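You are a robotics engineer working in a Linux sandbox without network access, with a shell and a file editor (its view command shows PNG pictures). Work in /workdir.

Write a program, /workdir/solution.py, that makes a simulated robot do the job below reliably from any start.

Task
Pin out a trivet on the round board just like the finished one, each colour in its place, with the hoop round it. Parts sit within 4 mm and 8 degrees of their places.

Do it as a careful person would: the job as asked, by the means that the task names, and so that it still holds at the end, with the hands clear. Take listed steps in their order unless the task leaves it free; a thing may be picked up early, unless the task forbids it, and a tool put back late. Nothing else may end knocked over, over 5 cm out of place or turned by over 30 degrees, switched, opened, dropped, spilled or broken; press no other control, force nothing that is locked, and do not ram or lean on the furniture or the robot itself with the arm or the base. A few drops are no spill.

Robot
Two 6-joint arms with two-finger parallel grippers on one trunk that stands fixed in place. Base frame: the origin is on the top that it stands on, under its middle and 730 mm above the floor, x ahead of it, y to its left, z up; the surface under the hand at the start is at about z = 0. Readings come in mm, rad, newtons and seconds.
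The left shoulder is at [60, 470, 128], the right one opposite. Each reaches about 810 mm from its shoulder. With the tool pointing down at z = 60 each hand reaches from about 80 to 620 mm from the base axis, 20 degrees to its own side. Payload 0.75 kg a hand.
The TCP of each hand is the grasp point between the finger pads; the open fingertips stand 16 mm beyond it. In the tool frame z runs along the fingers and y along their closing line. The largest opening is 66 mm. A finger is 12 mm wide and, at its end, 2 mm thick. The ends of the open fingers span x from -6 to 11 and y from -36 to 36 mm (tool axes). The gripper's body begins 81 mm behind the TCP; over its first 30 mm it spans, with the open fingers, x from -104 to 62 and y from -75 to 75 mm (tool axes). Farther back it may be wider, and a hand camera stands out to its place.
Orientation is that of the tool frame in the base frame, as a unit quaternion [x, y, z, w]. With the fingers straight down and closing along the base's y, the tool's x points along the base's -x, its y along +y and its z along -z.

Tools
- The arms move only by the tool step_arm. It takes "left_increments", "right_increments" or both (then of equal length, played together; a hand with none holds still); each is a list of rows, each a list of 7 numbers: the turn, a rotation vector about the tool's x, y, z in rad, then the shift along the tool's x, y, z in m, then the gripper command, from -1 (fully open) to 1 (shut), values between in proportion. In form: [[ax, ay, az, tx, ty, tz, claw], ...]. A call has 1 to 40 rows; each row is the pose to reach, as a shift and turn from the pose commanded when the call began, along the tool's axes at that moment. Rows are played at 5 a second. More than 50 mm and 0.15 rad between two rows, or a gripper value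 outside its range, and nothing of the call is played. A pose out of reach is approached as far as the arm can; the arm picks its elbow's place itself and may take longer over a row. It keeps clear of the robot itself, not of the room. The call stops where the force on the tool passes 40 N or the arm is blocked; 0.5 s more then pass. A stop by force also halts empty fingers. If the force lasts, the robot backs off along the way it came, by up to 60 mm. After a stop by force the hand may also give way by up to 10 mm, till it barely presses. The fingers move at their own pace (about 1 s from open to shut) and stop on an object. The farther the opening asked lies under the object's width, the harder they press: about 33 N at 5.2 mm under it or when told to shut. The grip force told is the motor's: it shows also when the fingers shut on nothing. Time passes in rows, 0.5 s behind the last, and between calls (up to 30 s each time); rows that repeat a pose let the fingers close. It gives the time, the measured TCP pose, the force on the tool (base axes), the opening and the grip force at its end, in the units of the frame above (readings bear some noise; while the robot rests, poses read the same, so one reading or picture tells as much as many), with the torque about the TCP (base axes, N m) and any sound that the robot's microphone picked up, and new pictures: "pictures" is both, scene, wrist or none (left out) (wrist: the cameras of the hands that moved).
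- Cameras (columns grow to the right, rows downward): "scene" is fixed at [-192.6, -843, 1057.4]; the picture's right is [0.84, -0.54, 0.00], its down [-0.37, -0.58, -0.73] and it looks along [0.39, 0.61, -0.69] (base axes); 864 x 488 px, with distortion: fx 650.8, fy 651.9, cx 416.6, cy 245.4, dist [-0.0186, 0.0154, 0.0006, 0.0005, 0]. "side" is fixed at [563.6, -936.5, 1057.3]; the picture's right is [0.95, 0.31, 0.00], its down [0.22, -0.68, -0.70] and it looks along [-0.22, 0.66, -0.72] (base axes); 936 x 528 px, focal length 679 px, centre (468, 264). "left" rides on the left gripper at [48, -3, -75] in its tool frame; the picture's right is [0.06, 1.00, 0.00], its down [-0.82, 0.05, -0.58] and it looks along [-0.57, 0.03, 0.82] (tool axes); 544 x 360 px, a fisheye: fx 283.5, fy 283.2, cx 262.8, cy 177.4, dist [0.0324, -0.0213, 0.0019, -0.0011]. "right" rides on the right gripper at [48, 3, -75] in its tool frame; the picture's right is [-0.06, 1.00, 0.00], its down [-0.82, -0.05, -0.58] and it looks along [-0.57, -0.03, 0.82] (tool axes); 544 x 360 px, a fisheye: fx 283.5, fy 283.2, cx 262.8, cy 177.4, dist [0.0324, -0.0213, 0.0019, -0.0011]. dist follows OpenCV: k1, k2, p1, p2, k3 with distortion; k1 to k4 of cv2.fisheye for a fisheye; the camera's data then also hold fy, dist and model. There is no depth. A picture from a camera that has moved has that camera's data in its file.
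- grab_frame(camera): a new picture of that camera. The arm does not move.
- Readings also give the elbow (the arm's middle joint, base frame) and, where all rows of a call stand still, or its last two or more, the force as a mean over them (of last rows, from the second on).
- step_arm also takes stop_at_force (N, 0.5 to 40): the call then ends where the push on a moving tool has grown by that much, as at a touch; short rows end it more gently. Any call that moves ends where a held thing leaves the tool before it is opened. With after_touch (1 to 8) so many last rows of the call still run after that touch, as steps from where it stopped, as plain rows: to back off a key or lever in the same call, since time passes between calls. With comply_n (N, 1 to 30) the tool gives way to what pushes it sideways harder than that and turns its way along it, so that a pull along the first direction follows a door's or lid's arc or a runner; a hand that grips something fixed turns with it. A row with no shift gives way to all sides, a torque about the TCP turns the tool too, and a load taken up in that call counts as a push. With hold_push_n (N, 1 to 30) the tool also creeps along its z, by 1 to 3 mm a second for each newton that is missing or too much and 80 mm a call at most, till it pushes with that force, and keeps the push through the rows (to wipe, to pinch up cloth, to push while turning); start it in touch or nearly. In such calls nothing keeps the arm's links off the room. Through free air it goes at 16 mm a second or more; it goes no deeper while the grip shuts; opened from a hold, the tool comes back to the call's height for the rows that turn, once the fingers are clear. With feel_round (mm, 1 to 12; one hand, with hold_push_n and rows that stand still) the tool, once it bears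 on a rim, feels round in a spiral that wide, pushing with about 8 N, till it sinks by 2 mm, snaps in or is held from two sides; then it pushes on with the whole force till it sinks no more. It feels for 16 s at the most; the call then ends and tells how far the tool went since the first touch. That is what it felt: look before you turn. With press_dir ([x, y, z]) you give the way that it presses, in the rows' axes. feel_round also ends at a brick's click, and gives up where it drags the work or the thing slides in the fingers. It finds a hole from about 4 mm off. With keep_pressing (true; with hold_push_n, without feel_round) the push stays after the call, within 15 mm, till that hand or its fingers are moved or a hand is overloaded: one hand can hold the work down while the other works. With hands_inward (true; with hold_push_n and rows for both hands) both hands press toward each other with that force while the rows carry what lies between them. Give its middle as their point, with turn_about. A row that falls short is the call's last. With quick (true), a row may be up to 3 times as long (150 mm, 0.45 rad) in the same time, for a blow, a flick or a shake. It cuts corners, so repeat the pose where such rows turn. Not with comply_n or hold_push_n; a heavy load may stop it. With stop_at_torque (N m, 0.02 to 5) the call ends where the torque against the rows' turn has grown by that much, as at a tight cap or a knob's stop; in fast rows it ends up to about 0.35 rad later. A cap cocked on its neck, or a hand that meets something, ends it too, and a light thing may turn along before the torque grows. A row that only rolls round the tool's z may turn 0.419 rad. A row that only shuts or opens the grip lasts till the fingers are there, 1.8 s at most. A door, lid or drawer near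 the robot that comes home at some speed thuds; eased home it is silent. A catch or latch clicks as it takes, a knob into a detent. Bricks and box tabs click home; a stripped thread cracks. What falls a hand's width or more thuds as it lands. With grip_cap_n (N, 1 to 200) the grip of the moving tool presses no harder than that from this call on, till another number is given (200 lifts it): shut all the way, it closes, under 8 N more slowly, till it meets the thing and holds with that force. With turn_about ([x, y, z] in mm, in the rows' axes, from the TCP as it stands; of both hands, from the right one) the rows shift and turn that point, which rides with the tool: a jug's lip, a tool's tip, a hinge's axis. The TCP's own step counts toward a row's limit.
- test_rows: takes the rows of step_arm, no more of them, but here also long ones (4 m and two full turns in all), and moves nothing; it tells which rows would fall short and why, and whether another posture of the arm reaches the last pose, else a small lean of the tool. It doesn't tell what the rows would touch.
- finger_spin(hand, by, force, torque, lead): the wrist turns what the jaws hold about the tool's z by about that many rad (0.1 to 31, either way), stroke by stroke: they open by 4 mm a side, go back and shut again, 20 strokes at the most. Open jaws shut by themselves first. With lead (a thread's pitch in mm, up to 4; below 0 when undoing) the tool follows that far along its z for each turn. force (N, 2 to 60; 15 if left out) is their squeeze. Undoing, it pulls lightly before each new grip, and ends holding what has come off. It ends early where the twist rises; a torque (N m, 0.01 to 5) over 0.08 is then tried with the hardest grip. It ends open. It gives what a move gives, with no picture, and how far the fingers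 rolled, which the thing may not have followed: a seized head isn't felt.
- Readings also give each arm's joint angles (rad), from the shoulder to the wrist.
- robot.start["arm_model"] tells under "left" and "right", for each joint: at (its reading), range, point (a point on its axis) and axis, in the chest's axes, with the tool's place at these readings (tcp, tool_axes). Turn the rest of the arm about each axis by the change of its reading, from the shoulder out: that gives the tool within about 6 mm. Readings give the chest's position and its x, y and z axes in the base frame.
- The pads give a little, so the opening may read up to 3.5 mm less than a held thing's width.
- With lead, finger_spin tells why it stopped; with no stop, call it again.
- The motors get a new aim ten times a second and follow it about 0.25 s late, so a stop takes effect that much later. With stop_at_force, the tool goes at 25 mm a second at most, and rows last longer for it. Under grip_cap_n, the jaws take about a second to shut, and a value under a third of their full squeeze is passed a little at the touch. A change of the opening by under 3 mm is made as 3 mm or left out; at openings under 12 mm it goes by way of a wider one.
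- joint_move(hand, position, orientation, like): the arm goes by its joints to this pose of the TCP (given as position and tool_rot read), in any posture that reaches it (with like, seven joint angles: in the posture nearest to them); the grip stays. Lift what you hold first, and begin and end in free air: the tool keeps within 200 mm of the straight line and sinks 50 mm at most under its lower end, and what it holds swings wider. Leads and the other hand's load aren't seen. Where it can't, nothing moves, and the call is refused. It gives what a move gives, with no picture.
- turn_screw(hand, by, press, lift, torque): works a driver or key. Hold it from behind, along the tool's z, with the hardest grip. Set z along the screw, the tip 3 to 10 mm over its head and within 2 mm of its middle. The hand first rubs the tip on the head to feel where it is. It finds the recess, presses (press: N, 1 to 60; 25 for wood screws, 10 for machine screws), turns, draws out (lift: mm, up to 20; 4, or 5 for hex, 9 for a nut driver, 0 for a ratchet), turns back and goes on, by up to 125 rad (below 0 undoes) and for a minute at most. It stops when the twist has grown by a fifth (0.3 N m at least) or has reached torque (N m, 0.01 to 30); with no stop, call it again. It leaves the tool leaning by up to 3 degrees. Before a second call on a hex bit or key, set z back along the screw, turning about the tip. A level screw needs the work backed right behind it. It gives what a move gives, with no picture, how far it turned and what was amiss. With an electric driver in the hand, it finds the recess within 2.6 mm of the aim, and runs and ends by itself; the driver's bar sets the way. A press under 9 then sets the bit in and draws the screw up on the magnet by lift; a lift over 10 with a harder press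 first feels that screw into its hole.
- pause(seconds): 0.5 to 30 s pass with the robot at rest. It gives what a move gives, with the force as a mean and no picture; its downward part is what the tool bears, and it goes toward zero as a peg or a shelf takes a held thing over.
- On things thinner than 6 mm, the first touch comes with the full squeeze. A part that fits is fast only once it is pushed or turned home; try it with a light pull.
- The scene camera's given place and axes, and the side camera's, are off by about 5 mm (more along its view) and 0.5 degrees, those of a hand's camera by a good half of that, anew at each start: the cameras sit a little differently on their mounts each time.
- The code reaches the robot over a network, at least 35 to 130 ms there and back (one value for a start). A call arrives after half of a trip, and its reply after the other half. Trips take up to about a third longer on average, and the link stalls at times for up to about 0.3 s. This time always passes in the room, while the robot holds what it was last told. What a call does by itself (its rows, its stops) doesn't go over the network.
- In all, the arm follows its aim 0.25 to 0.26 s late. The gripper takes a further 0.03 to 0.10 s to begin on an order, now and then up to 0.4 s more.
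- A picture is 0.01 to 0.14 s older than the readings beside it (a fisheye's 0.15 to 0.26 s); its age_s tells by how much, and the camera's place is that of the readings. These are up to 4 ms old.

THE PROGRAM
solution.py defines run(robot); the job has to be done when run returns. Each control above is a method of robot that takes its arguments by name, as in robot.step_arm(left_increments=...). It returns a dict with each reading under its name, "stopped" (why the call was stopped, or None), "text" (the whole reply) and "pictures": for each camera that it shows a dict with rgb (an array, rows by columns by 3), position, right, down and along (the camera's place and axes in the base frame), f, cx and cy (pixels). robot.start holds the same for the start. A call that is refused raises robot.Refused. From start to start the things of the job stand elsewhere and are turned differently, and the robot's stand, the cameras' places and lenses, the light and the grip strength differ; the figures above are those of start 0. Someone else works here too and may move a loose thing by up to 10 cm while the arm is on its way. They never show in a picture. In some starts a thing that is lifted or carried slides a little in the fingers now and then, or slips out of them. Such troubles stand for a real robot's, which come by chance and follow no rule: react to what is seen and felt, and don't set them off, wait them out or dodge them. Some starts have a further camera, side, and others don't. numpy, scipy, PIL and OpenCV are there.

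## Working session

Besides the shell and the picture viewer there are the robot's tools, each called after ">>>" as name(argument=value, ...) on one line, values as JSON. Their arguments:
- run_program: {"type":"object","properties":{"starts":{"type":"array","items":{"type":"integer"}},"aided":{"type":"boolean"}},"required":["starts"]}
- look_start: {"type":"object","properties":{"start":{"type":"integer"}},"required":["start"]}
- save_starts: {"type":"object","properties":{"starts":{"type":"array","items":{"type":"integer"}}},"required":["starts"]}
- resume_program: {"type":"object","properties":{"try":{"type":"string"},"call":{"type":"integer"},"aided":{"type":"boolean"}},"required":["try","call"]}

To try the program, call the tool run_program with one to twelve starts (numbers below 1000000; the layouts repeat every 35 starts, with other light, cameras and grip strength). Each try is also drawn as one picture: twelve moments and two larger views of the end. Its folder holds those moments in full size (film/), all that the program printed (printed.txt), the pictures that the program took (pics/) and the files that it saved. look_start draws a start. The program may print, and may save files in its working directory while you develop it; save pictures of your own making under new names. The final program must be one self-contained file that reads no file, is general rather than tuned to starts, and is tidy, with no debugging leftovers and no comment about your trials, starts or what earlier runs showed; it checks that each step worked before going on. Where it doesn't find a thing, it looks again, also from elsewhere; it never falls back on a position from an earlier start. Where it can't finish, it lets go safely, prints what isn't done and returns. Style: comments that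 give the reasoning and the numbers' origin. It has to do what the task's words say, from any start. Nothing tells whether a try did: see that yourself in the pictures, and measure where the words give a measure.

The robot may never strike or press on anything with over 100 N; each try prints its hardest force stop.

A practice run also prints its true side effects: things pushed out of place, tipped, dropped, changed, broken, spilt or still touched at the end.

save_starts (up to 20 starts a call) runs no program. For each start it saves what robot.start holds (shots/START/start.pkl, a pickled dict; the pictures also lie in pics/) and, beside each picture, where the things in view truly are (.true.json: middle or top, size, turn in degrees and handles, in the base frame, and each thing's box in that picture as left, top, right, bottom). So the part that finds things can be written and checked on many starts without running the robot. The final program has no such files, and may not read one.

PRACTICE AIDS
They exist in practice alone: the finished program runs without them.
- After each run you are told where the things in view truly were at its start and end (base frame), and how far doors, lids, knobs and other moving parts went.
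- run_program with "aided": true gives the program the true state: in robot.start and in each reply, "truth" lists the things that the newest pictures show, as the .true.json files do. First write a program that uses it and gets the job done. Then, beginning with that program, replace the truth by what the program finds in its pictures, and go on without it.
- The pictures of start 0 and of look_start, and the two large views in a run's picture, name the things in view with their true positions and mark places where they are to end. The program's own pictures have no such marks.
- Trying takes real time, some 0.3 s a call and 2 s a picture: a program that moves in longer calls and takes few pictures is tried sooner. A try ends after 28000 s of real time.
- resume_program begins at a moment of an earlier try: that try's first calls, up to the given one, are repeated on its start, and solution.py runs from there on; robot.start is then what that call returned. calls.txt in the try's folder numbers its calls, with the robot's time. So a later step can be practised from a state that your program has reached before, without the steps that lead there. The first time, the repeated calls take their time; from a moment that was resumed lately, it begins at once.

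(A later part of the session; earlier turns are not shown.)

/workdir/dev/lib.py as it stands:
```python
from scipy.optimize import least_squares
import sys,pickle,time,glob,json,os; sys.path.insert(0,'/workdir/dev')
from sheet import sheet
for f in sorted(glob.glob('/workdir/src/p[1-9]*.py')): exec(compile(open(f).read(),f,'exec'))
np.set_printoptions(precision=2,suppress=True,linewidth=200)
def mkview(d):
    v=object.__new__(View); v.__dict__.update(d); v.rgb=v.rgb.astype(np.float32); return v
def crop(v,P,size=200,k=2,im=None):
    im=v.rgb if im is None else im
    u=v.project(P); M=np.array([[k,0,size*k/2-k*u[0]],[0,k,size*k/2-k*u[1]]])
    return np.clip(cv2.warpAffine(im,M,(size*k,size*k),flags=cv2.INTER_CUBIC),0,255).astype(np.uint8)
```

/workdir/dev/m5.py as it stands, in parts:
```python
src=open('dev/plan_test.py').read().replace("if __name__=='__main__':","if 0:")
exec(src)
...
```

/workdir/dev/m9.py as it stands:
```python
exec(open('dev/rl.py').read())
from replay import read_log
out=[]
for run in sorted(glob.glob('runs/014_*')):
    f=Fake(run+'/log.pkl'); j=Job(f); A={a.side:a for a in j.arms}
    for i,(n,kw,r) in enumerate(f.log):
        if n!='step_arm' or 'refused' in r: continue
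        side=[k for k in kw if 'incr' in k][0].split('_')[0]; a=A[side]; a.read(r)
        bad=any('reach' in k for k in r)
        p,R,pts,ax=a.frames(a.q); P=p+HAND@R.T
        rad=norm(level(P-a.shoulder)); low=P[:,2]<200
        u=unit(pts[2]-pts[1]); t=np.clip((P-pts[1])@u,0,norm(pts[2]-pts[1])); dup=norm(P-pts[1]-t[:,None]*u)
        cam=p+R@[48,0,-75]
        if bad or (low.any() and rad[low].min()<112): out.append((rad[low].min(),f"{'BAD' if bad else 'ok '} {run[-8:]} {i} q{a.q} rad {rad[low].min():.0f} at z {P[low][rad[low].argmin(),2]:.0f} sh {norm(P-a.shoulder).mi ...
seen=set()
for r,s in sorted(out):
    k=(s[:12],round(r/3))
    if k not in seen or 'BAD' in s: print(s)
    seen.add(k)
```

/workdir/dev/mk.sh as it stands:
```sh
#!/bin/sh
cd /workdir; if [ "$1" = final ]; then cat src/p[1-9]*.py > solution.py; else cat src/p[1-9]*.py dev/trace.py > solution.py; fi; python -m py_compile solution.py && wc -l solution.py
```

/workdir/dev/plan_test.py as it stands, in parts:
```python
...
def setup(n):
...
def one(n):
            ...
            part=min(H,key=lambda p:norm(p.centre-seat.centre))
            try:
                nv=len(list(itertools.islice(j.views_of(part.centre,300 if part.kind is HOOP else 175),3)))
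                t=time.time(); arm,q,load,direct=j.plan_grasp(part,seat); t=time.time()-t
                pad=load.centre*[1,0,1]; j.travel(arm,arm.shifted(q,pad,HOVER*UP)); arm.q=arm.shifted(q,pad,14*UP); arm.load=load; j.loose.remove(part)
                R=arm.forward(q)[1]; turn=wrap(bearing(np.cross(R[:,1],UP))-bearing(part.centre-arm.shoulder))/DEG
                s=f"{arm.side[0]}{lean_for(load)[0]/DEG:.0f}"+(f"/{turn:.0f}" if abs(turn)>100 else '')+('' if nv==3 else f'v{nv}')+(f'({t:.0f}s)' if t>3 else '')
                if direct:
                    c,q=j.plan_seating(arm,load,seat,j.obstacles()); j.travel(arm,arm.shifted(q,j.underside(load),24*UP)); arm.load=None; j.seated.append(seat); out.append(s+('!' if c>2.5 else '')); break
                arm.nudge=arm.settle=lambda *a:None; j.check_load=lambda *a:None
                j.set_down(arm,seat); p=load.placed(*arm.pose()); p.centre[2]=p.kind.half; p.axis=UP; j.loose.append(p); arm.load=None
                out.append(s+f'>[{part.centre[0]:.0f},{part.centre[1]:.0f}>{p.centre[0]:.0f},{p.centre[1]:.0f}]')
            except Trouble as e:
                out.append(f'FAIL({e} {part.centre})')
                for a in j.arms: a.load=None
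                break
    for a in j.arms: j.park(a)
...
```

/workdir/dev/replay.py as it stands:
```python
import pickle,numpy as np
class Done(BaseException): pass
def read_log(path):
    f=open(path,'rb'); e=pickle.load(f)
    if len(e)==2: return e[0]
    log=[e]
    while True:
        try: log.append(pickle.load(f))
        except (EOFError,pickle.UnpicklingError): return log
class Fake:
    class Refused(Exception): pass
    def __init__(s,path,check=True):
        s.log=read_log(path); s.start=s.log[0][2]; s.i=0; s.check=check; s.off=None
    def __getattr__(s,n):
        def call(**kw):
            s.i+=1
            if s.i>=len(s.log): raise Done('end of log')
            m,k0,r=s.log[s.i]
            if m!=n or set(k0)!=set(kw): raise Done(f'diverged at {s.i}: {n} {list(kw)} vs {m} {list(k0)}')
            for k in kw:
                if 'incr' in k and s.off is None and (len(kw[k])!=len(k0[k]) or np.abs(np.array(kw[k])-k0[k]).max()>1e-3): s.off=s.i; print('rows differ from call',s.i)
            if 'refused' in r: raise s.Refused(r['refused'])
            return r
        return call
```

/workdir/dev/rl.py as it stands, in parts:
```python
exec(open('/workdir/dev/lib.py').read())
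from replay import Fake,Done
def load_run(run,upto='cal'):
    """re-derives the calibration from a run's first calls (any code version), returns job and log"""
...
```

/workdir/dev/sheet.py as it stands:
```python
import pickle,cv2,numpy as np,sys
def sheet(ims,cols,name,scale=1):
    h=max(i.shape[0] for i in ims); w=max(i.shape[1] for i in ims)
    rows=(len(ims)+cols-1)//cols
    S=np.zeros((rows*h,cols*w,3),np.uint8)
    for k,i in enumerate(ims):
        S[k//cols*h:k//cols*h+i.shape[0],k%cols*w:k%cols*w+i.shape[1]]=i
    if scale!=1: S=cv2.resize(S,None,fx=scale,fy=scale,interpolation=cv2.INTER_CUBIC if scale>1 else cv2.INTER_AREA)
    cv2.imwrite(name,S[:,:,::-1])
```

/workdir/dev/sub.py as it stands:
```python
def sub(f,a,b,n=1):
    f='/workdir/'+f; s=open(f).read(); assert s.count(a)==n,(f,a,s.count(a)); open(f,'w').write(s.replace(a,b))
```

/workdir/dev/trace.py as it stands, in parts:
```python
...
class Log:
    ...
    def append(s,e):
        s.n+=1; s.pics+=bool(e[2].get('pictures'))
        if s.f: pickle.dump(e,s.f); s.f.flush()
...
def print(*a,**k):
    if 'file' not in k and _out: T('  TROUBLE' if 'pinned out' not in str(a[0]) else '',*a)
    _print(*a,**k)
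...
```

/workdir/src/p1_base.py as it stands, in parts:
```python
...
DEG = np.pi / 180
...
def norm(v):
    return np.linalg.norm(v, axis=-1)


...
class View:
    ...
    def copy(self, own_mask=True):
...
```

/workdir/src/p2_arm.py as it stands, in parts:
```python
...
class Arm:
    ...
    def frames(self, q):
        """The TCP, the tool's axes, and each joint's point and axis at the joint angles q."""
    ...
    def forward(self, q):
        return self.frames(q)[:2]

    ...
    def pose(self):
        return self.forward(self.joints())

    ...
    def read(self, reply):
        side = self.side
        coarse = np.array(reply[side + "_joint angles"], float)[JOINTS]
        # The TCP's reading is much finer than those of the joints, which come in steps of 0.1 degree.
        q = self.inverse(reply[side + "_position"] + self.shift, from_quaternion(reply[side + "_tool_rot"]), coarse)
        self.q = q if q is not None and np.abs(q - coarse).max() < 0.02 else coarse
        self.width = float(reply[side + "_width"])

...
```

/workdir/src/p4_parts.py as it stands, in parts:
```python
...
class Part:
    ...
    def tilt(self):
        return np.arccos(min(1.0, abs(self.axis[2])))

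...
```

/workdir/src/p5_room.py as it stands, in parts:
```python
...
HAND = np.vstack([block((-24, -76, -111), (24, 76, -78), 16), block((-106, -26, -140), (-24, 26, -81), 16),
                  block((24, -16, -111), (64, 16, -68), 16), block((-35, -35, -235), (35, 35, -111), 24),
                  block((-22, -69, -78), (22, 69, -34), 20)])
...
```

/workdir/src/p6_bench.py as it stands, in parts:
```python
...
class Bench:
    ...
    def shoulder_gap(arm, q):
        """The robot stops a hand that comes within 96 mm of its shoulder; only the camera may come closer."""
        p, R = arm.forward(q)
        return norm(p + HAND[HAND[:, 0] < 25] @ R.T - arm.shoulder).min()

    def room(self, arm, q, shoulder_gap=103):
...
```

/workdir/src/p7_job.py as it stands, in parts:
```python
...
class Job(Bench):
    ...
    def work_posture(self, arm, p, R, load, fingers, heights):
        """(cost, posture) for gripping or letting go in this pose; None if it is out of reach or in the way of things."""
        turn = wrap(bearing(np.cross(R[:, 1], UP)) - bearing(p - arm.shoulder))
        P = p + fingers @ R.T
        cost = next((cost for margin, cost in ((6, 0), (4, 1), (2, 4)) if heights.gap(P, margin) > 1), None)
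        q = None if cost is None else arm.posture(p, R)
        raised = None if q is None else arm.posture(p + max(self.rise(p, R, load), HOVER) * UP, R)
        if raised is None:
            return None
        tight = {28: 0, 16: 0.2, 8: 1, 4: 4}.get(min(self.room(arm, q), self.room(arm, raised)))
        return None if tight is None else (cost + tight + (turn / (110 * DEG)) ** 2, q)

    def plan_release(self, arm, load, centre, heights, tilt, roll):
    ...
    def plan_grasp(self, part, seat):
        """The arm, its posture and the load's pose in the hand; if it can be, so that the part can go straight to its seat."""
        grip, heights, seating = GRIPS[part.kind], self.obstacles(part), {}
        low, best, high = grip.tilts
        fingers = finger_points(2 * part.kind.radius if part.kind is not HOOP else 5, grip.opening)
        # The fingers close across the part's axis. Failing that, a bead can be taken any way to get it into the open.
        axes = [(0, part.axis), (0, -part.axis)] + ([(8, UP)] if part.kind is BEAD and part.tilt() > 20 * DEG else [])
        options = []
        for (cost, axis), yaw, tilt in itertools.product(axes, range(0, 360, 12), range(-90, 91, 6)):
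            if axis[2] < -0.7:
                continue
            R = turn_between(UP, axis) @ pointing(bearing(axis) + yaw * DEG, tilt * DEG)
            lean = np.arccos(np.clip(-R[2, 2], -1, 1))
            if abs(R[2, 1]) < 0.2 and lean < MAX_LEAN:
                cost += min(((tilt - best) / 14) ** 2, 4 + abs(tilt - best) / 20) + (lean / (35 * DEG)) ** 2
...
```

```bash
cd /workdir && for r in 526 586 625 591; do echo == $r; grep -B3 -A1 -E "STOP|no hand" runs/015_start$r/trace.txt | grep -v notice | cut -c1-250 | head -24; done; sed -i "s#runs/014_\*#runs/01[45]_*#" dev/m9.py; python dev/m9.py | cut -c1-200 | head -50
```

```text
== 526
 326    824   inspect [  65.7 -339.3   10.2] -> green bead [  63.5 -338.8    7.9] t0 m0.95 [true green [58.0, -339.0, 8.0] t0]
 326    824   grasp right hold [ 3.  0. 11.] tilt -12 turn 4 direct
 327    832    STOP None [('right hand out of reach, approached as far as the arm can', "row 32 (row 32: the arm would meet the robot's body; short by 10.0 mm and 0.0 rad)")]
 327    832   TROUBLE Trying again for the green bead: the right arm was stopped: it fell short.
--
 331    853   inspect [  63.5 -338.8    7.9] -> green bead [  63.7 -339.     7.8] t0 m0.95 [true green [58.0, -339.0, 8.0] t0]
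 331    853   grasp right hold [ 3.  0. 11.] tilt -12 turn 6 direct
 332    862    STOP None [('right hand out of reach, approached as far as the arm can', "row 32 (row 32: the arm would meet the robot's body; short by 10.0 mm and 0.0 rad)")]
 332    862   TROUBLE Trying again for the green bead: the right arm was stopped: it fell short.
--
 336    883   inspect [  63.7 -339.     7.8] -> green bead [  63.5 -338.9    7.9] t0 m0.94 [true green [58.0, -339.0, 8.0] t0]
 336    883   grasp right hold [ 3.  0. 11.] tilt -12 turn -1 direct
 337    892    STOP None [('right hand out of reach, approached as far as the arm can', "row 33 (row 33: the arm would meet the robot's body; short by 4.0 mm and 0.0 rad)")]
 337    892   TROUBLE Trying again for the green bead: the right arm was stopped: it fell short.
== 586
== 625
 270    706   inspect [ 136.2 -360.6    9.9] -> cream bead [ 133.9 -360.8    7.6] t0 m0.90 [true cream [130.0, -361.0, 8.0] t0]
 270    706   grasp right hold [ 3.  0. 11.] tilt -12 turn 0 direct
 272    717    STOP None [('right hand out of reach, approached as far as the arm can', "row 1 (row 1: the arm would meet the robot's body; short by 4.0 mm and 0.0 rad)")]
 272    717   TROUBLE Trying again for the cream bead: the right arm was stopped: it fell short.
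--
 276    734   inspect [ 133.9 -360.8    7.6] -> cream bead [ 134.  -361.     7.4] t0 m0.93 [true cream [130.0, -361.0, 8.0] t0]
 276    734   grasp right hold [ 3.  0. 11.] tilt -12 turn 1 direct
 278    745    STOP None [('right hand out of reach, approached as far as the arm can', "row 1 (row 1: the arm would meet the robot's body; short by 8.0 mm and 0.0 rad)")]
 278    745   TROUBLE Trying again for the cream bead: the right arm was stopped: it fell short.
--
 282    762   inspect [ 134.  -361.     7.4] -> cream bead [ 133.9 -360.9    7.6] t0 m0.93 [true cream [130.0, -361.0, 8.0] t0]
 282    762   grasp right hold [ 3.  0. 11.] tilt -12 turn -1 direct
 284    773    STOP None [('right hand out of reach, approached as far as the arm can', "row 1 (row 1: the arm would meet the robot's body; short by 6.0 mm and 0.0 rad)")]
 284    773   TROUBLE Trying again for the cream bead: the right arm was stopped: it fell short.
--
 288    789   inspect [ 133.9 -360.9    7.6] -> cream bead [ 134.2 -361.1    7.5] t0 m0.93 [true cream [130.0, -361.0, 8.0] t0]
 288    789   grasp right hold [ 3.  0. 11.] tilt -12 turn 0 direct
 290    801    STOP None [('right hand out of reach, approached as far as the arm can', "row 1 (row 1: the arm would meet the robot's body; short by 9.0 mm and 0.0 rad)")]
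 290    801   TROUBLE Trying again for the cream bead: the right arm was stopped: it fell short.
== 591
 184    481   inspect [306.  -55.1  10.6] -> cream bead [306.9 -54.3   8.9] t17 m0.67 [true cream [303.0, -50.0, 8.0] t0]
 184    481   TROUBLE Trying again for the cream bead: no hand can get at the cream bead.
BAD start526 332 q[ 1.57 -0.59  2.72 -0.04  1.05 -0.04] rad 67 at z 121 sh 68 upper 68 cam r84 z128
ok  start526 342 q[ 1.54 -0.57  2.74 -0.01  1.    0.05] rad 67 at z 112 sh 68 upper 68 cam r84 z119
BAD start526 327 q[ 1.56 -0.59  2.72 -0.03  1.04 -0.02] rad 68 at z 121 sh 68 upper 68 cam r84 z128
BAD start625 290 q[ 0.96 -0.58  2.72  0.01  1.04 -0.01] rad 68 at z 121 sh 68 upper 68 cam r84 z127
BAD start526 337 q[ 1.54 -0.57  2.73 -0.02  1.02  0.03] rad 68 at z 116 sh 68 upper 68 cam r84 z122
ok  start625 283 q[ 0.97 -0.58  2.72  0.01  1.05  0.  ] rad 68 at z 121 sh 68 upper 68 cam r84 z128
BAD start625 272 q[ 0.96 -0.57  2.73  0.01  1.02 -0.02] rad 69 at z 117 sh 69 upper 69 cam r85 z123
BAD start625 284 q[ 0.97 -0.57  2.73  0.01  1.03  0.  ] rad 69 at z 118 sh 69 upper 69 cam r85 z124
ok  start526 343 q[ 1.51 -0.54  2.74 -0.01  1.    0.04] rad 69 at z 112 sh 70 upper 70 cam r85 z118
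BAD start625 278 q[ 0.97 -0.57  2.72  0.01  1.03 -0.02] rad 69 at z 119 sh 70 upper 70 cam r85 z125
ok  start544 294 q[ 0.26 -0.59  2.75  0.1   0.91 -0.02] rad 73 at z 149 sh 74 upper 74 cam r93 z115
ok  start586 282 q[ 0.42 -0.53  2.72  0.07  0.99  0.06] rad 73 at z 113 sh 74 upper 74 cam r92 z120
ok  start544 292 q[ 0.25 -0.67  2.66  0.1   1.09 -0.02] rad 75 at z 184 sh 78 upper 78 cam r94 z150
ok  start592 137 q[ 0.74 -0.7   2.77  0.14  0.82 -0.57] rad 78 at z 150 sh 81 upper 81 cam r108 z120
ok  start526 347 q[ 1.53 -0.43  2.7  -0.01  1.    0.05] rad 78 at z 109 sh 80 upper 80 cam r95 z114
ok  start591 142 q[ 0.83 -0.66  2.76 -0.07  0.82 -0.04] rad 79 at z 149 sh 82 upper 82 cam r104 z118
ok  start544 298 q[ 0.25 -0.49  2.73  0.1   0.91 -0.02] rad 81 at z 102 sh 81 upper 81 cam r98 z110
ok  start591 143 q[ 0.84 -0.64  2.75 -0.06  0.81 -0.04] rad 81 at z 149 sh 84 upper 84 cam r106 z118
BAD start526 315 q[ 1.21 -0.43  2.53  0.11  1.28 -1.85] rad 81 at z 131 sh 81 upper 81 cam r171 z146
BAD start526 303 q[ 1.23 -0.43  2.53  0.11  1.28 -1.82] rad 82 at z 129 sh 82 upper 82 cam r171 z146
BAD start526 309 q[ 1.22 -0.42  2.53  0.11  1.28 -1.83] rad 82 at z 131 sh 83 upper 83 cam r172 z145
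ok  start586 286 q[ 0.42 -0.38  2.68  0.07  0.99  0.06] rad 83 at z 107 sh 86 upper 86 cam r102 z112
ok  start592 142 q[ 0.75 -0.62  2.74  0.13  0.82 -0.56] rad 84 at z 148 sh 87 upper 87 cam r113 z116
ok  start526 344 q[ 1.53 -0.29  2.67 -0.02  1.    0.05] rad 85 at z 102 sh 89 upper 89 cam r102 z105
ok  start591 149 q[ 0.84 -0.57  2.74 -0.06  0.81 -0.05] rad 86 at z 145 sh 88 upper 88 cam r109 z113
ok  start526 322 q[ 1.4  -0.33  2.62  0.07  1.13  0.17] rad 86 at z 126 sh 86 upper 86 cam r108 z128
ok  start594 226 q[ 1.47 -0.47  2.72 -0.27  0.75  1.5 ] rad 87 at z 134 sh 87 upper 87 cam r160 z101
ok  start544 295 q[ 0.25 -0.35  2.69  0.1   0.91 -0.02] rad 89 at z 97 sh 93 upper 93 cam r107 z103
ok  start586 283 q[ 0.42 -0.27  2.65  0.07  0.99  0.06] rad 90 at z 102 sh 93 upper 93 cam r109 z105
ok  start594 288 q[ 0.43 -0.65  2.57  0.03  1.16 -0.05] rad 90 at z 192 sh 98 upper 98 cam r107 z172
ok  start544 296 q[ 0.25 -0.33  2.68  0.1   0.91 -0.03] rad 92 at z 95 sh 96 upper 96 cam r110 z101
ok  start526 326 q[ 1.4  -0.25  2.6   0.07  1.13  0.16] rad 92 at z 120 sh 93 upper 93 cam r114 z121
ok  start594 231 q[ 1.46 -0.39  2.7  -0.28  0.75  1.5 ] rad 94 at z 130 sh 94 upper 94 cam r165 z94
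ok  start592 139 q[ 0.75 -0.5   2.72  0.13  0.82 -0.57] rad 94 at z 143 sh 96 upper 96 cam r120 z109
ok  start591 141 q[ 1.09 -0.53  2.49 -0.16  1.23  1.87] rad 94 at z 187 sh 102 upper 102 cam r184 z171
ok  start526 331 q[ 1.08 -0.33  2.47  0.17  1.33 -2.62] rad 95 at z 197 sh 106 upper 102 cam r210 z136
ok  start613 275 q[ 0.3  -0.66  2.56 -0.03  1.13 -0.04] rad 95 at z 195 sh 106 upper 106 cam r114 z176
ok  start592 140 q[ 0.76 -0.47  2.71  0.13  0.82 -0.56] rad 96 at z 141 sh 97 upper 97 cam r120 z107
ok  start591 148 q[ 0.84 -0.45  2.71 -0.06  0.81 -0.04] rad 96 at z 140 sh 96 upper 96 cam r116 z106
ok  start625 276 q[ 0.49 -0.32  2.46  0.21  1.33 -2.66] rad 97 at z 199 sh 109 upper 104 cam r212 z135
ok  start541 280 q[ 1.33 -0.48  2.69  0.02  0.85 -0.01] rad 97 at z 148 sh 98 upper 98 cam r116 z113
ok  start544 290 q[ 0.23 -0.5   2.47  0.09  1.36 -0.05] rad 97 at z 184 sh 112 upper 110 cam r114 z189
ok  start625 288 q[ 0.49 -0.31  2.46  0.21  1.33 -2.66] rad 98 at z 198 sh 110 upper 104 cam r214 z134
ok  start592 136 q[ 1.37 -0.4   2.48 -0.24  1.28  2.24] rad 98 at z 133 sh 99 upper 99 cam r199 z148
ok  start591 146 q[ 0.83 -0.44  2.7  -0.06  0.81 -0.04] rad 99 at z 141 sh 100 upper 100 cam r119 z107
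ok  start526 326 q[ 1.06 -0.33  2.46  0.17  1.35 -2.63] rad 100 at z 196 sh 106 upper 102 cam r210 z139
ok  start528 162 q[ 1.33 -0.52  2.52 -0.42  1.18  1.76] rad 100 at z 190 sh 109 upper 109 cam r175 z158
ok  start543 303 q[ 0.29 -0.61  2.57 -0.03  1.08 -0.05] rad 101 at z 199 sh 109 upper 109 cam r121 z166
ok  start526 323 q[ 1.4  -0.12  2.56  0.07  1.13  0.16] rad 101 at z 111 sh 103 upper 103 cam r123 z110
ok  start594 228 q[ 1.46 -0.29  2.67 -0.28  0.74  1.5 ] rad 102 at z 125 sh 102 upper 102 cam r170 z83
```

```bash
cd /workdir && grep -B14 -A22 -E "fell short" runs/015_start586/trace.txt | cut -c1-220; echo; grep -B4 -A14 -E "no hand" runs/015_start591/trace.txt | cut -c1-220
```

```text
 333    844    notice sH[468,-244,7]0.69
 333    844   inspect [ 465.4 -241.8    9.8] -> striped hoop [ 468.  -244.5    7.2] t0 m0.79 [true striped [464.0, -247.0, 8.0] t0]
 333    844   grasp right hold [  3.  -89.5  14. ] tilt -0 turn 12 direct
 334    850    ARRIVE OFF [-1.8  0.6 -7.7]
 336    854    settle False 2 [1.6 0.5 1.4]
 340    859    settle True 3 [ 0.6  0.2 -0.2]
 341    862    load [  5.  -89.6  14.4] [ 0.2 -0.2] m0.65 sw-0.0 w4.4 new at [ 467.  -246.1    7.5] t0 [true striped [463.0, -250.0, 8.0] t0]
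 343    870    ARRIVE OFF [-0.  -0.2 -4.8]
 343    870    load [  4.9 -89.7  14.1] [-2.  -0.2] m0.57 sw-0.1 w4.2 new at [280.7  41.1  53.6] t1 [true striped [280.0, 40.0, 52.0] t3]
 344    872    ARRIVE OFF [ 0.   0.2 -9.8]
 344    872    load [  4.9 -89.7  14.1] [-2.  -0.2] m0.57 sw-0.1 w4.2 same at [280.6  41.3  49. ] t1 [true striped [280.0, 40.0, 48.0] t1]
 344    872    shift [0.2 0.4 0.1]
 346    873    load [  4.9 -89.7  14.1] [-2.  -0.2] m0.57 sw-0.1 w4.2 same at [280.4  39.8  43.3] t2 [true striped [279.0, 39.0, 42.0] t1]
 346    873    shift [ 0.3  0.2 -0.1]
 350    881   TROUBLE Trying again for the striped hoop: the right arm was stopped: it fell short.
 354    902    load [  4.5 -89.7  14.4] [-4.6 -0.2] m0.62 sw-0.5 w4.2 new at [  78.8 -219.2   31.1] t8 [true striped [75.0, -218.0, 30.0] t9]
 356    905    settle True 1 [-0.2  0.7 -0.5]
 356    905   SETDOWN [  79.8 -219.3    8.5]
 359    912    notice sH[81,-219,8]0.85
 360    917    notice sH[79,-220,7]0.78
 360    917   inspect [  79.8 -219.3    7.5] -> striped hoop [  79.5 -219.8    7. ] t0 m0.80 [true striped [76.0, -219.0, 8.0] t0]
 360    917   grasp right hold [  3.  -89.5  14. ] tilt 0 turn 23 direct
 362    924    settle True 1 [ 0.9 -0.3 -0.8]
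 364    927    settle True 1 [-0.2  0.7  0. ]
 365    929    load [  0.7 -89.8  14.1] [-0.8 -0. ] m0.67 sw-0.5 w4.4 new at [  79.5 -216.6    6.7] t1 [true striped [76.0, -218.0, 8.0] t0]
 368    944    ARRIVE OFF [-1.5 -0.8 -7.7]
 368    944    load [  0.5 -89.8  12.7] [0.4 0.4] m0.43 sw0.1 w4.2 new at [279.6  40.9  53.5] t2 [true striped [277.0, 37.0, 43.0] t2]
 368    944    shift [0.1 0.5 0.2]
 370    945    load [  0.5 -88.5  11.9] [5.1 2. ] m0.48 sw-0.1 w4.2 new at [278.8  41.6  51.7] t7 [true striped [278.0, 37.0, 41.0] t2]
 371    948    ARRIVE OFF [-1.  -2.1 -6.4]
 371    948    load [  0.7 -88.7  14.6] [2.  1.5] m0.53 sw-0.1 w4.2 new at [280.1  39.5  50.4] t2 [true striped [279.0, 37.0, 43.0] t4]
 372    950    load [  1.  -89.5  20.2] [-2.9  0.7] m0.59 sw-0.1 w4.2 new at [281.4  40.1  52.3] t5 [true striped [280.0, 37.0, 50.0] t3]
 373    952    load [  1.1 -89.6  21.5] [-5.2 -0.4] m0.51 sw-0.2 w4.2 new at [281.8  40.2  59.3] t3 [true striped [280.0, 37.0, 58.0] t4]
 374    956    load [  1.1 -89.6  21.5] [-5.2 -0.4] m0.51 sw-0.2 w4.2 same at [281.3  40.5  56.7] t0 [true striped [281.0, 37.0, 56.0] t6]
 374    956    shift [-0.2  0.2  0. ]
 376    957    load [  1.1 -89.6  21.5] [-5.2 -0.4] m0.51 sw-0.2 w4.2 same at [279.9  41.1  52.7] t0 [true striped [279.0, 38.0, 52.0] t6]
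 376    957    shift [ 0.  -0.  -0.1]

 182    466    ARRIVE OFF [ 0.3  1.5 -3.9]
 182    466    notice gB[285,-165,11]0.97 cB[307,-53,11]0.73 sH[438,-269,8]0.88
 184    481    notice cB[307,-54,9]0.89
 184    481   inspect [306.  -55.1  10.6] -> cream bead [306.9 -54.3   8.9] t17 m0.67 [true cream [303.0, -50.0, 8.0] t0]
 184    481   TROUBLE Trying again for the cream bead: no hand can get at the cream bead.
 185    485    notice cB[307,-55,10]0.90
 187    501    notice gB[285,-165,11]0.98 sH[438,-269,7]0.87
 187    501   inspect [306.9 -54.3   8.9] -> cream bead [307.7 -54.3   9.2] t17 m0.76 [true cream [303.0, -50.0, 8.0] t0]
 187    501   grasp left hold [ 3.  0. 11.] tilt -12 turn 14 direct
 188    507    settle True 0 [-0.4 -0.2 -3.4]
 190    510    settle True 1 [ 0.1  0.5 -0.2]
 191    512    load [ 1.9  0.1 11. ] [-2.6  0. ] m0.57 sw-0.6 w17.8 new at [307.1 -54.3   8. ] t8 [true cream [303.0, -50.0, 8.0] t0]
 193    518    load [ 3.9 -0.   8.5] [ 0.8 -0. ] m0.89 sw-0.5 w17.8 new at [314.5  27.9  61.4] t0 [true cream [311.0, 30.0, 58.0] t4]
 193    518    shift [-0.1 -0.3 -0.4]
 195    520    load [ 3.9 -0.   8.5] [ 0.8 -0. ] m0.89 sw-0.5 w17.8 same at [310.2  36.4  49.6] t2 [true cream [306.0, 39.0, 46.0] t6]
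 195    520    shift [-0.3  0.7 -0.2]
 203    529    settle False 8 [-0.6  1.5 -0.2]
 205    533    settle True 0 [-0.5  1.2 -0.8]
 206    533    load [ 3.9 -0.   8.5] [ 0.8 -0. ] m0.89 sw-0.5 w17.8 same at [309.1  37.3  34.9] t3 [true cream [305.0, 40.0, 32.0] t7]
```

```bash
cd /workdir && grep -A40 " 376    957    shift" runs/015_start586/trace.txt | cut -c1-200; cat > /tmp/x.py <<'E'
exec(open('dev/rl.py').read())
j=load_run('015_start586'); a=j.A['right']
for i in range(342,353):
    n,kw,r=j.log[i]
    if n!='step_arm': print(i,n); continue
    a.read(r); rows=np.array(kw['right_increments']); p,R=a.pose()
    print(i,len(rows),'last row',rows[-1,:3]/DEG,rows[-1,3:6]*1000,'q',a.q/DEG,'p',p,'F',r['right_contact_force'],r['stopped'])
E
python /tmp/x.py
```

```text
 376    957    shift [ 0.  -0.  -0.1]
 379    962    settle True 3 [-0.5  0.1 -0.3]
 382    964    settle True 1 [0.4 0.1 0.2]
 383    964    load [  0.8 -90.   22.3] [-9.3 -1.9] m0.38 sw-0.3 w4.2 new at [279.7  41.5  27.8] t4 [true striped [279.0, 38.0, 33.0] t5]
 383    964   insert True
 386    972    shows striped hoop [-0.1 -1.8  2.3] t1 m0.52 s0.85 striped [true striped [280.0, 38.0, 26.0] t0]
 386    972 DONE striped hoop [true striped [280.0, 38.0, 26.0] t0]
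 387    973    shows striped rosette [0.3 0.5 0.4] t2 m0.55 s1.00 striped [true striped [280.0, 40.0, 21.0] t0]
 387    973    shows black rosette [ 0.3 -0.2  0.4] t3 m0.60 s1.00 black [true black [330.0, 69.0, 21.0] t0]
 387    973    shows cream rosette [-0.3  0.2  0. ] t2 m0.83 s1.00 cream [true cream [280.0, 96.0, 21.0] t0]
 387    973    shows red rosette [ 0.9 -0.1 -0. ] t0 m0.68 s0.81 red [true red [231.0, 68.0, 21.0] t0]
 387    973    shows black rosette [ 1.1  0.  -0.2] t3 m0.59 s1.00 black [true black [231.0, 11.0, 21.0] t0]
 387    973    shows cream rosette [1.1 0.7 0.2] t1 m0.76 s1.00 cream [true cream [281.0, -17.0, 21.0] t0]
 387    973    shows red rosette [0.5 0.1 0.2] t1 m0.82 s0.94 red [true red [330.0, 11.0, 21.0] t0]
 387    973    shows cream bead [-0.2  1.1  0.4] t1 m0.81 s1.00 cream [true cream [355.0, 41.0, 26.0] t0]
 387    973    shows green bead [-0.4  0.3  0.2] t1 m0.58 s1.00 green [true green [317.0, 105.0, 26.0] t0]
 387    973    NOSHOW cream bead [ 1.  -0.7 -0.5] t12 m0.50 s1.00 cream [true cream [243.0, 105.0, 26.0] t0]
 387    973    shows green bead [0.4 0.5 0.1] t4 m0.86 s1.00 green [true green [205.0, 40.0, 26.0] t0]
 387    973    shows cream bead [ 0.5 -0.2 -0. ] t2 m0.95 s1.00 cream [true cream [243.0, -26.0, 26.0] t0]
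 387    973    shows green bead [0.3 0.9 0.2] t3 m0.89 s1.00 green [true green [317.0, -25.0, 26.0] t0]
 387    973    shows striped hoop [-0.  -1.9  1.6] t0 m0.53 s0.82 striped [true striped [280.0, 38.0, 26.0] t0]
 389    987    shows cream bead [ 0.5 -1.2  0.2] t5 m0.82 s1.00 cream [true cream [243.0, 105.0, 26.0] t0]
 390    993  The trivet is pinned out, with the hoop round it.
 390    993 END real 1012s cpu 63s pictures 166
342 7 last row [-0.16 -1.32 -0.41] [  1.41   3.2  -12.66] q [38.   26.17 90.76  4.09 63.67  4.18] p [ 410.31 -174.88   33.91] F [11.1, 8.2, -2.4] None
343 27 last row [ -0.19   5.84 -26.99] [ 40.55 325.42  -4.41] q [73.31 50.88 39.32  5.14 92.39 14.23] p [200.53  81.48  68.54] F [-0.3, -1.0, 2.5] None
344 8 last row [ 0.05  0.62 -0.35] [ -1.42   1.23 -14.35] q [73.33 54.39 33.64  5.12 96.65 14.32] p [200.61  82.24  63.22] F [8.4, 28.8, 0.2] None
345 2 last row [0.19 2.36 0.2 ] [-1.27 -2.59 18.94] q [73.16 56.02 31.6   5.5  98.3  14.38] p [200.68  81.31  57.68] F [-7.0, -22.9, -2.6] None
346 grab_frame
347 6 last row [-0.63 -2.4   0.31] [ -4.1   -2.57 -19.06] q [72.78 56.15 28.18  5.56 99.5  14.28] p [205.89  86.53  73.9 ] F [2.4, 9.3, 2.1] None
348 7 last row [ 1.05  4.06 -0.15] [ 5.93  0.5  35.58] q [72.95 58.21 30.73  5.52 98.22 14.11] p [202.68  80.95  40.34] F [5.0, 17.4, 5.0] None
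349 7 last row [-0.6  -2.44 -0.36] [  2.48   3.27 -27.3 ] q [73.12 57.02 30.57  5.39 99.23 14.12] p [201.19  80.01  53.12] F [-0.6, -2.7, -5.5] None
350 7 last row [-0.87 -3.47 -0.33] [ -6.82   4.03 -21.97] q [73.14 56.97 26.4   5.51 99.88 14.28] p [203.33  90.47  74.77] F [6.2, 20.5, -0.6] None
351 40 last row [ -6.04 -10.11 112.48] [ 433.3  -241.7  -176.09] q [ 12.44 -39.87 116.66   5.89  99.19  67.03] p [ 219.53 -422.06  265.39] F [-0.4, -0.1, 1.1] None
352 17 last row [  1.8    2.41 -46.61] [-66.12  -6.48  43.35] q [ -6.16 -32.09 121.28   6.62  91.61   1.06] p [ 254.76 -474.8   217.44] F [0.1, -0.2, 2.4] None
```

```bash
cd /workdir && cat > dev/n2.py <<'E'
exec(open('dev/lib.py').read())
from replay import read_log
import re
out=[]
for run in sorted(glob.glob('runs/01[2-9]_*')):
    L=open(run+'/trace.txt').read().split('\n'); log=read_log(run+'/log.pkl'); kind=None; prev=''
    for l in L:
        w=l.split()
        if len(w)<3: continue
        if w[2]=='FILL': kind=w[4]
        if w[2]=='grasp': side=w[3]
        if w[2]=='settle' and 'shift' in prev:
            i=int(w[0]); n=int(w[4]); q=log[i][2].get(side+'_joint angles') or log[i-1][2][side+'_joint angles']
            Z=[log[k][2][side+'_position'][2] for k in range(i-n-1,i+1) if side+'_position' in log[k][2]]
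            F=max([norm(np.array(log[k][2][side+'_contact_force'])) for k in range(i-n-3,i+3) if side+'_position' in log[k][2]])
            out.append((kind,q[3]/DEG,w[3]=='True',n,np.ptp(Z),F))
        prev=l
pickle.dump(out,open('/tmp/n2.pkl','wb'))
for kind in('rosette','bead','hoop'):
    for a,b in((0,25),(25,30),(30,35),(35,40),(40,50),(50,60),(60,75),(75,180)):
        X=np.array([o[1:] for o in out if o[0]==kind and a<=o[1]<b],float)
        if len(X): print(kind,a,b,'n',len(X),f'ok {X[:,1].mean():.2f} calls {X[:,2].mean():.1f} zrange {X[:,3].mean():.1f} max {X[:,3].max():.1f} F {X[:,4].mean():.0f} max {X[:,4].max():.0f}')
E
python dev/n2.py; grep -c "insert False" runs/01[2-9]*/trace.txt | grep -v ":0"
```

```text
rosette 35 40 n 1 ok 1.00 calls 5.0 zrange 12.2 max 12.2 F 22 max 22
rosette 60 75 n 70 ok 0.87 calls 3.3 zrange 2.7 max 8.2 F 17 max 23
rosette 75 180 n 212 ok 0.95 calls 2.8 zrange 2.8 max 8.6 F 12 max 19
bead 35 40 n 13 ok 0.92 calls 3.2 zrange 3.9 max 9.5 F 26 max 29
bead 40 50 n 34 ok 0.68 calls 5.0 zrange 5.2 max 9.7 F 24 max 33
bead 50 60 n 26 ok 0.88 calls 3.5 zrange 4.4 max 10.2 F 21 max 27
bead 60 75 n 71 ok 0.87 calls 3.9 zrange 4.7 max 17.5 F 19 max 25
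bead 75 180 n 97 ok 0.89 calls 3.7 zrange 4.4 max 9.1 F 16 max 32
hoop 35 40 n 7 ok 0.57 calls 4.4 zrange 5.5 max 10.3 F 24 max 28
hoop 40 50 n 20 ok 0.70 calls 4.6 zrange 4.9 max 11.5 F 24 max 29
hoop 50 60 n 8 ok 0.88 calls 3.5 zrange 3.9 max 10.8 F 17 max 23
hoop 60 75 n 4 ok 1.00 calls 1.8 zrange 3.5 max 6.1 F 17 max 29
hoop 75 180 n 4 ok 1.00 calls 1.5 zrange 2.5 max 4.8 F 14 max 18
runs/013_start114/trace.txt:2
runs/013_start187/trace.txt:1
runs/013_start265/trace.txt:1
runs/013_start301/trace.txt:2
runs/013_start41/trace.txt:5
runs/013_start453/trace.txt:1
runs/014_start530/trace.txt:1
runs/014_start543/trace.txt:1
runs/015_start586/trace.txt:1
```

```bash
cd /workdir && python - <<'E'
exec(open('dev/sub.py').read())
f='src/p6_bench.py'
sub(f,'''        """The robot stops a hand that comes within 96 mm of its shoulder; only the camera may come closer."""
        p, R = arm.forward(q)
        return norm(p + HAND[HAND[:, 0] < 25] @ R.T - arm.shoulder).min()
''','''        """The robot stops a hand that comes within 96 mm of its shoulder; the camera may come 26 mm closer."""
        p, R = arm.forward(q)
        return (norm(p + HAND @ R.T - arm.shoulder) + 26 * (HAND[:, 0] > 25)).min()
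''')
f='src/p7_job.py'
sub(f,'''        return None if tight is None else (cost + tight + (turn / (110 * DEG)) ** 2, q)
''','''        # Near full stretch shoulder and elbow work against each other, and their friction spoils fine moves.
        stretch = max(0, norm(p - R[:, 2] * arm.hand_length - arm.shoulder) / arm.reach - 0.85) / 0.1
        return None if tight is None else (cost + tight + (turn / (110 * DEG)) ** 2 + stretch ** 2, q)
''')
sub(f,"part.tilt() > 20 * DEG else [])","part.tilt() > 5 * DEG else [])")
sub('dev/plan_test.py',"out.append(s+('!' if c>2.5 else '')); break","out.append(s+('!' if c>2.5 else '')+(f'e{q[2]/DEG:.0f}' if q[2]<50*DEG else '')); break")
E
python - <<'E'
exec(open('/workdir/dev/plan_test.py').read().split("_fw=")[0].replace("'dev/","'/workdir/dev/"))
import os; os.chdir('/workdir')
j=setup(0); a=j.arms[1]
for e in (17,20,30,35,40,50,60,70):
    q=a.at.copy(); q[2]=e*DEG; pts=a.frames(q)[2]; print(e,round(norm(pts[4]-a.shoulder)/a.reach,3),end='; ')
print(a.reach)
E
(OMP_NUM_THREADS=1 python dev/plan_test.py $(seq 0 17) > /tmp/a.txt 2>&1 & OMP_NUM_THREADS=1 python dev/plan_test.py $(seq 18 34) > /tmp/b.txt 2>&1; wait); cat /tmp/a.txt /tmp/b.txt | cut -c1-230
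```

```text
17 0.999; 20 0.997; 30 0.987; 35 0.979; 40 0.969; 50 0.943; 60 0.911; 70 0.871; 605.8838940893701
0 280 [7, 6] 37 15 l6 l6 l6 l6 l6 l6 l6 l-0 l18 r-24/155 r-0 r-0 r-0 r-0 rows 2180 15s 79/72:1.2
1 280 [7, 6] 39 15 l6 l6 l6 l6 l6 l6 l6 l6 l12 r12e49 l-12/113 r-0 r-12 r-0 rows 2366 15s 
2 280 [7, 6] 40 14 l6 l6 l6 l6 l6 l6 l6 l-0 l-0 l-0 r-0 r-0 r-0 r-0 rows 1854 10s 
3 280 [7, 6] 37 15 l6 l6 l6 l6 l6 l6 l6 l6 l-0 l-0 r-0 r-0 r-0 r-0 rows 2051 11s 
4 280 [7, 6] 39 15 l6 l6 l6 l6 l6 l6 l6 l-0 l-0 r12e49 r-0 r-0 r-0 r-0 rows 2043 13s 
5 280 [7, 6] 34 15 l6 l6 l6 l6 l6 l6 l6 r12 l-0 l-0 r-0 r-0 r-0 r-0 rows 2010 11s 
6 280 [7, 6] 37 15 l6 l6 l6 l6 l6 l6 l6 l6 l6 r12e49 l-18 r-0 r-0 r-0 rows 2164 16s 
7 280 [7, 6] 39 14 l6 l6 l6 l6 l6 l6 l6 l6 l6 l6 r-0 r-0 r-0 r-0 rows 2004 12s 
8 280 [7, 6] 42 15 l6 l6 l6 l6 l6 l6 l6 r18 l-0 r12e49 r-0 r-0 r-0 r-0 rows 2020 12s 
9 230 [7, 8] 45 14 l6 l6 l6 l6 l6 l6 l6 l-0 l6 r-6!e38 r-0 r-0 r-0 r-0 rows 2175 13s 
10 280 [7, 6] 33 15 l6 l6 l6 l6 l6 l6 l6 r6e44 l12 r-12!e41 r-0 r-0 r-12 r-0 rows 2099 15s 
11 280 [7, 6] 38 15 l6 l6 l6 l6 l6 l6 l6 r12 l6 r12e49 r-0 r-0 r-0 r-0 rows 1920 14s 
12 280 [7, 6] 34 15 l6 l6 l6 l6 l6 l6 l6 l-0 l6 l-24 r-0 r-0 r-0 r-0 rows 2261 12s 
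13 280 [7, 6] 36 15 l6 l6 l6 l6 l6 l6 l6 r12 l-0 l-0 r-0 r-12 r-0 r-0 rows 2130 13s 
14 280 [7, 6] 44 15 l6 l6 l6 l6 l6 l6 l6 l-12 r24 l-0 r-0 l-6(3s) r-0 r-0 rows 2230 15s 
15 280 [7, 6] 44 15 l6 l6 l6 l6 l6 l6 l6 l-0 l-0 l6 r-0 r-0 r-0 r-0 rows 2005 11s 
16 280 [7, 6] 48 14 l6 l6 l6 l6 l6 l6 l6 r6e43 l-18/109 l12 r-0 r-0 r-0 r-0 rows 2098 13s 36/20:0.3
17 330 [8, 6] 33 15 l6 l6 l6 l6 l6 l12 l12 r12e41 l-0 l-0 FAIL(no hand can get at the green bead [250.  -85.    9.5]) r-0 FAIL(no hand can get at the green bead [250.  -85.    9.5]) r-0 rows 1908 11s 
18 330 [8, 6] 31 15 l6 l6 l12 l6 l6 l12 l12 r12e41 l18 r12e37 l-0 r-0 r-0 r-0 rows 2030 15s 
19 280 [7, 6] 33 15 l6 l6 l6 l6 l6 l6 l6 l6 l-24 r12e49 r-0 r-0 r-6 r-0 rows 2131 14s 
20 280 [7, 6] 41 15 l6 l6 l6 l6 l6 l6 l6 r12 l-0 r12e49 l-18 r-0 r-0 r-0 rows 2007 13s 
21 280 [7, 6] 36 15 l6 l6 l6 l6 l6 l6 l6 r6e44 l-0 l-6 r-0 r-0 r-0 r-0 rows 1987 13s 
22 280 [7, 6] 38 15 l6 l6 l6 l6 l6 l6 l6 r6e44 l12 l-12 r-0 r-12/-121 r-0 r-0 rows 2249 17s 61/47:0.4
23 280 [7, 6] 40 15 l6 l6 l6 l6 l6 l6 l6 r6e44 l12 r12e49 r-0 r-3>[179,-371>260,-120] r-0 r-0 r-0 rows 2163 17s 
24 280 [7, 6] 33 15 l6 l6 l6 l6 l6 l6 l6 r6e44 r18e46 r12e49 r-0 r-0 r-0 r-0 rows 1920 14s 
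25 230 [7, 8] 39 14 l6 l6 l6 l6 l6 l6 l6 r6 l-12 r6e43 r-0 r-6 r-24 r-0 rows 2242 17s 46/24:0.6
26 280 [7, 6] 41 15 l6 l6 l6 l6 l6 l6 l6 r18 l-0 l-0 l-18 r-12 r-0 r-0 rows 2173 12s 
27 280 [7, 6] 30 15 l6 l6 l6 l6 l6 l6 l6 r6e44 l6 l-0 r-0 r-0 r-0 r-0 rows 2004 11s 35/20:0.3
28 280 [7, 6] 37 15 l6 l6 l6 l6 l6 l6 l6 r6e44 l-0 l-0 r-0 r-0 r-0 r-0 rows 2103 11s 
29 280 [7, 6] 32 15 l6 l6 l6 l6 l6 l6 l6 r12 l12/-106 l-0 l-12 r-0 r-0 r-0 rows 2048 13s 
30 280 [7, 6] 46 14 l6 l6 l6 l6 l6 l6 l6 l-12(3s) l18(4s) r12e49 r-0 r-12 r-0 r-0! rows 2141 21s 
31 230 [7, 8] 45 14 l6 l6 l6 l6 l6 l6 l6 r12 l-0 r6e43 l-0 r-0 r-0 r-0 rows 2065 13s 46/23:0.6
32 230 [7, 8] 42 14 l6 l6 l6 l6 l6 l6 l6 l-0 l-6 r6e43 r-0 r-0 r-0 r-0 rows 1976 12s 
33 330 [8, 6] 27 15 l6 l6 l6 l6 l6 l12 l12 l12 r24e46 r12e37 r-0 r-0 r-0 r-0 rows 1992 15s 
34 280 [7, 6] 45 14 l6 l6 l6 l6 l6 l6 l6 l12 l-0 r12e49 r-0 r-0 r-0 r-0 rows 2201 13s 
```

```bash
cd /workdir && grep -E "inspect.*green|grasp|TROUBLE" runs/012_start17/trace.txt | tail -12 | cut -c1-200; python - <<'E'
import json,glob
for f in glob.glob('/workdir/shots/17/pics/*.true.json'):
    print(f[-22:],[(x['centre'],x['tilt']) for x in json.load(open(f))['things'] if 'green bead' in x['name']])
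E
```

```text
 179    459   grasp right hold [ 3.  0. 11.] tilt 12 turn 68 direct
 201    525   inspect [173.1  30.2  11. ] -> green bead [174.3  30.9   7.9] t0 m0.91 [true green [171.0, 31.0, 8.0] t0]
 201    525   grasp left hold [ 3.  0. 11.] tilt -0 turn -2 direct
 225    593   grasp left hold [ 3.  0. 11.] tilt 0 turn -28 direct
 253    661   inspect [252.8 -85.4  10.6] -> green bead [252.6 -85.7   9.6] t48 m0.82 [true green [250.0, -85.0, 10.0] t52]
 253    661   grasp left hold [ 3.   0.  14.5] tilt -12 turn -17 direct
 274    724   grasp right hold [ 3.  0. 11.] tilt -0 turn -2 direct
 295    771   inspect [ 265.9 -406.2   11.1] -> green bead [ 266.3 -410.5    7.5] t0 m0.92 [true green [265.0, -409.0, 8.0] t0]
 295    771   grasp right hold [ 3.  0. 11.] tilt -0 turn 5 direct
 314    817   grasp right hold [ 3.  89.5 14. ] tilt 0 turn 25 direct
 315    822   TROUBLE Trying again for the striped hoop: the striped hoop is no longer where it was.
 321    854   grasp right hold [ 3.  89.5 14. ] tilt 0 turn -10 direct
ics/000_side.true.json [([265.0, -409.0, 8.0], 0), ([171.0, 31.0, 8.0], 0), ([250.0, -85.0, 10.0], 52)]
cs/000_scene.true.json [([265.0, -409.0, 8.0], 0), ([171.0, 31.0, 8.0], 0), ([250.0, -85.0, 10.0], 52)]
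cs/000_right.true.json [([265.0, -409.0, 8.0], 0), ([171.0, 31.0, 8.0], 0), ([250.0, -85.0, 10.0], 52)]
ics/000_left.true.json [([265.0, -409.0, 8.0], 0), ([171.0, 31.0, 8.0], 0), ([250.0, -85.0, 10.0], 52)]
```

```bash
cd /workdir && dev/mk.sh
```

```text
1986 solution.py
```

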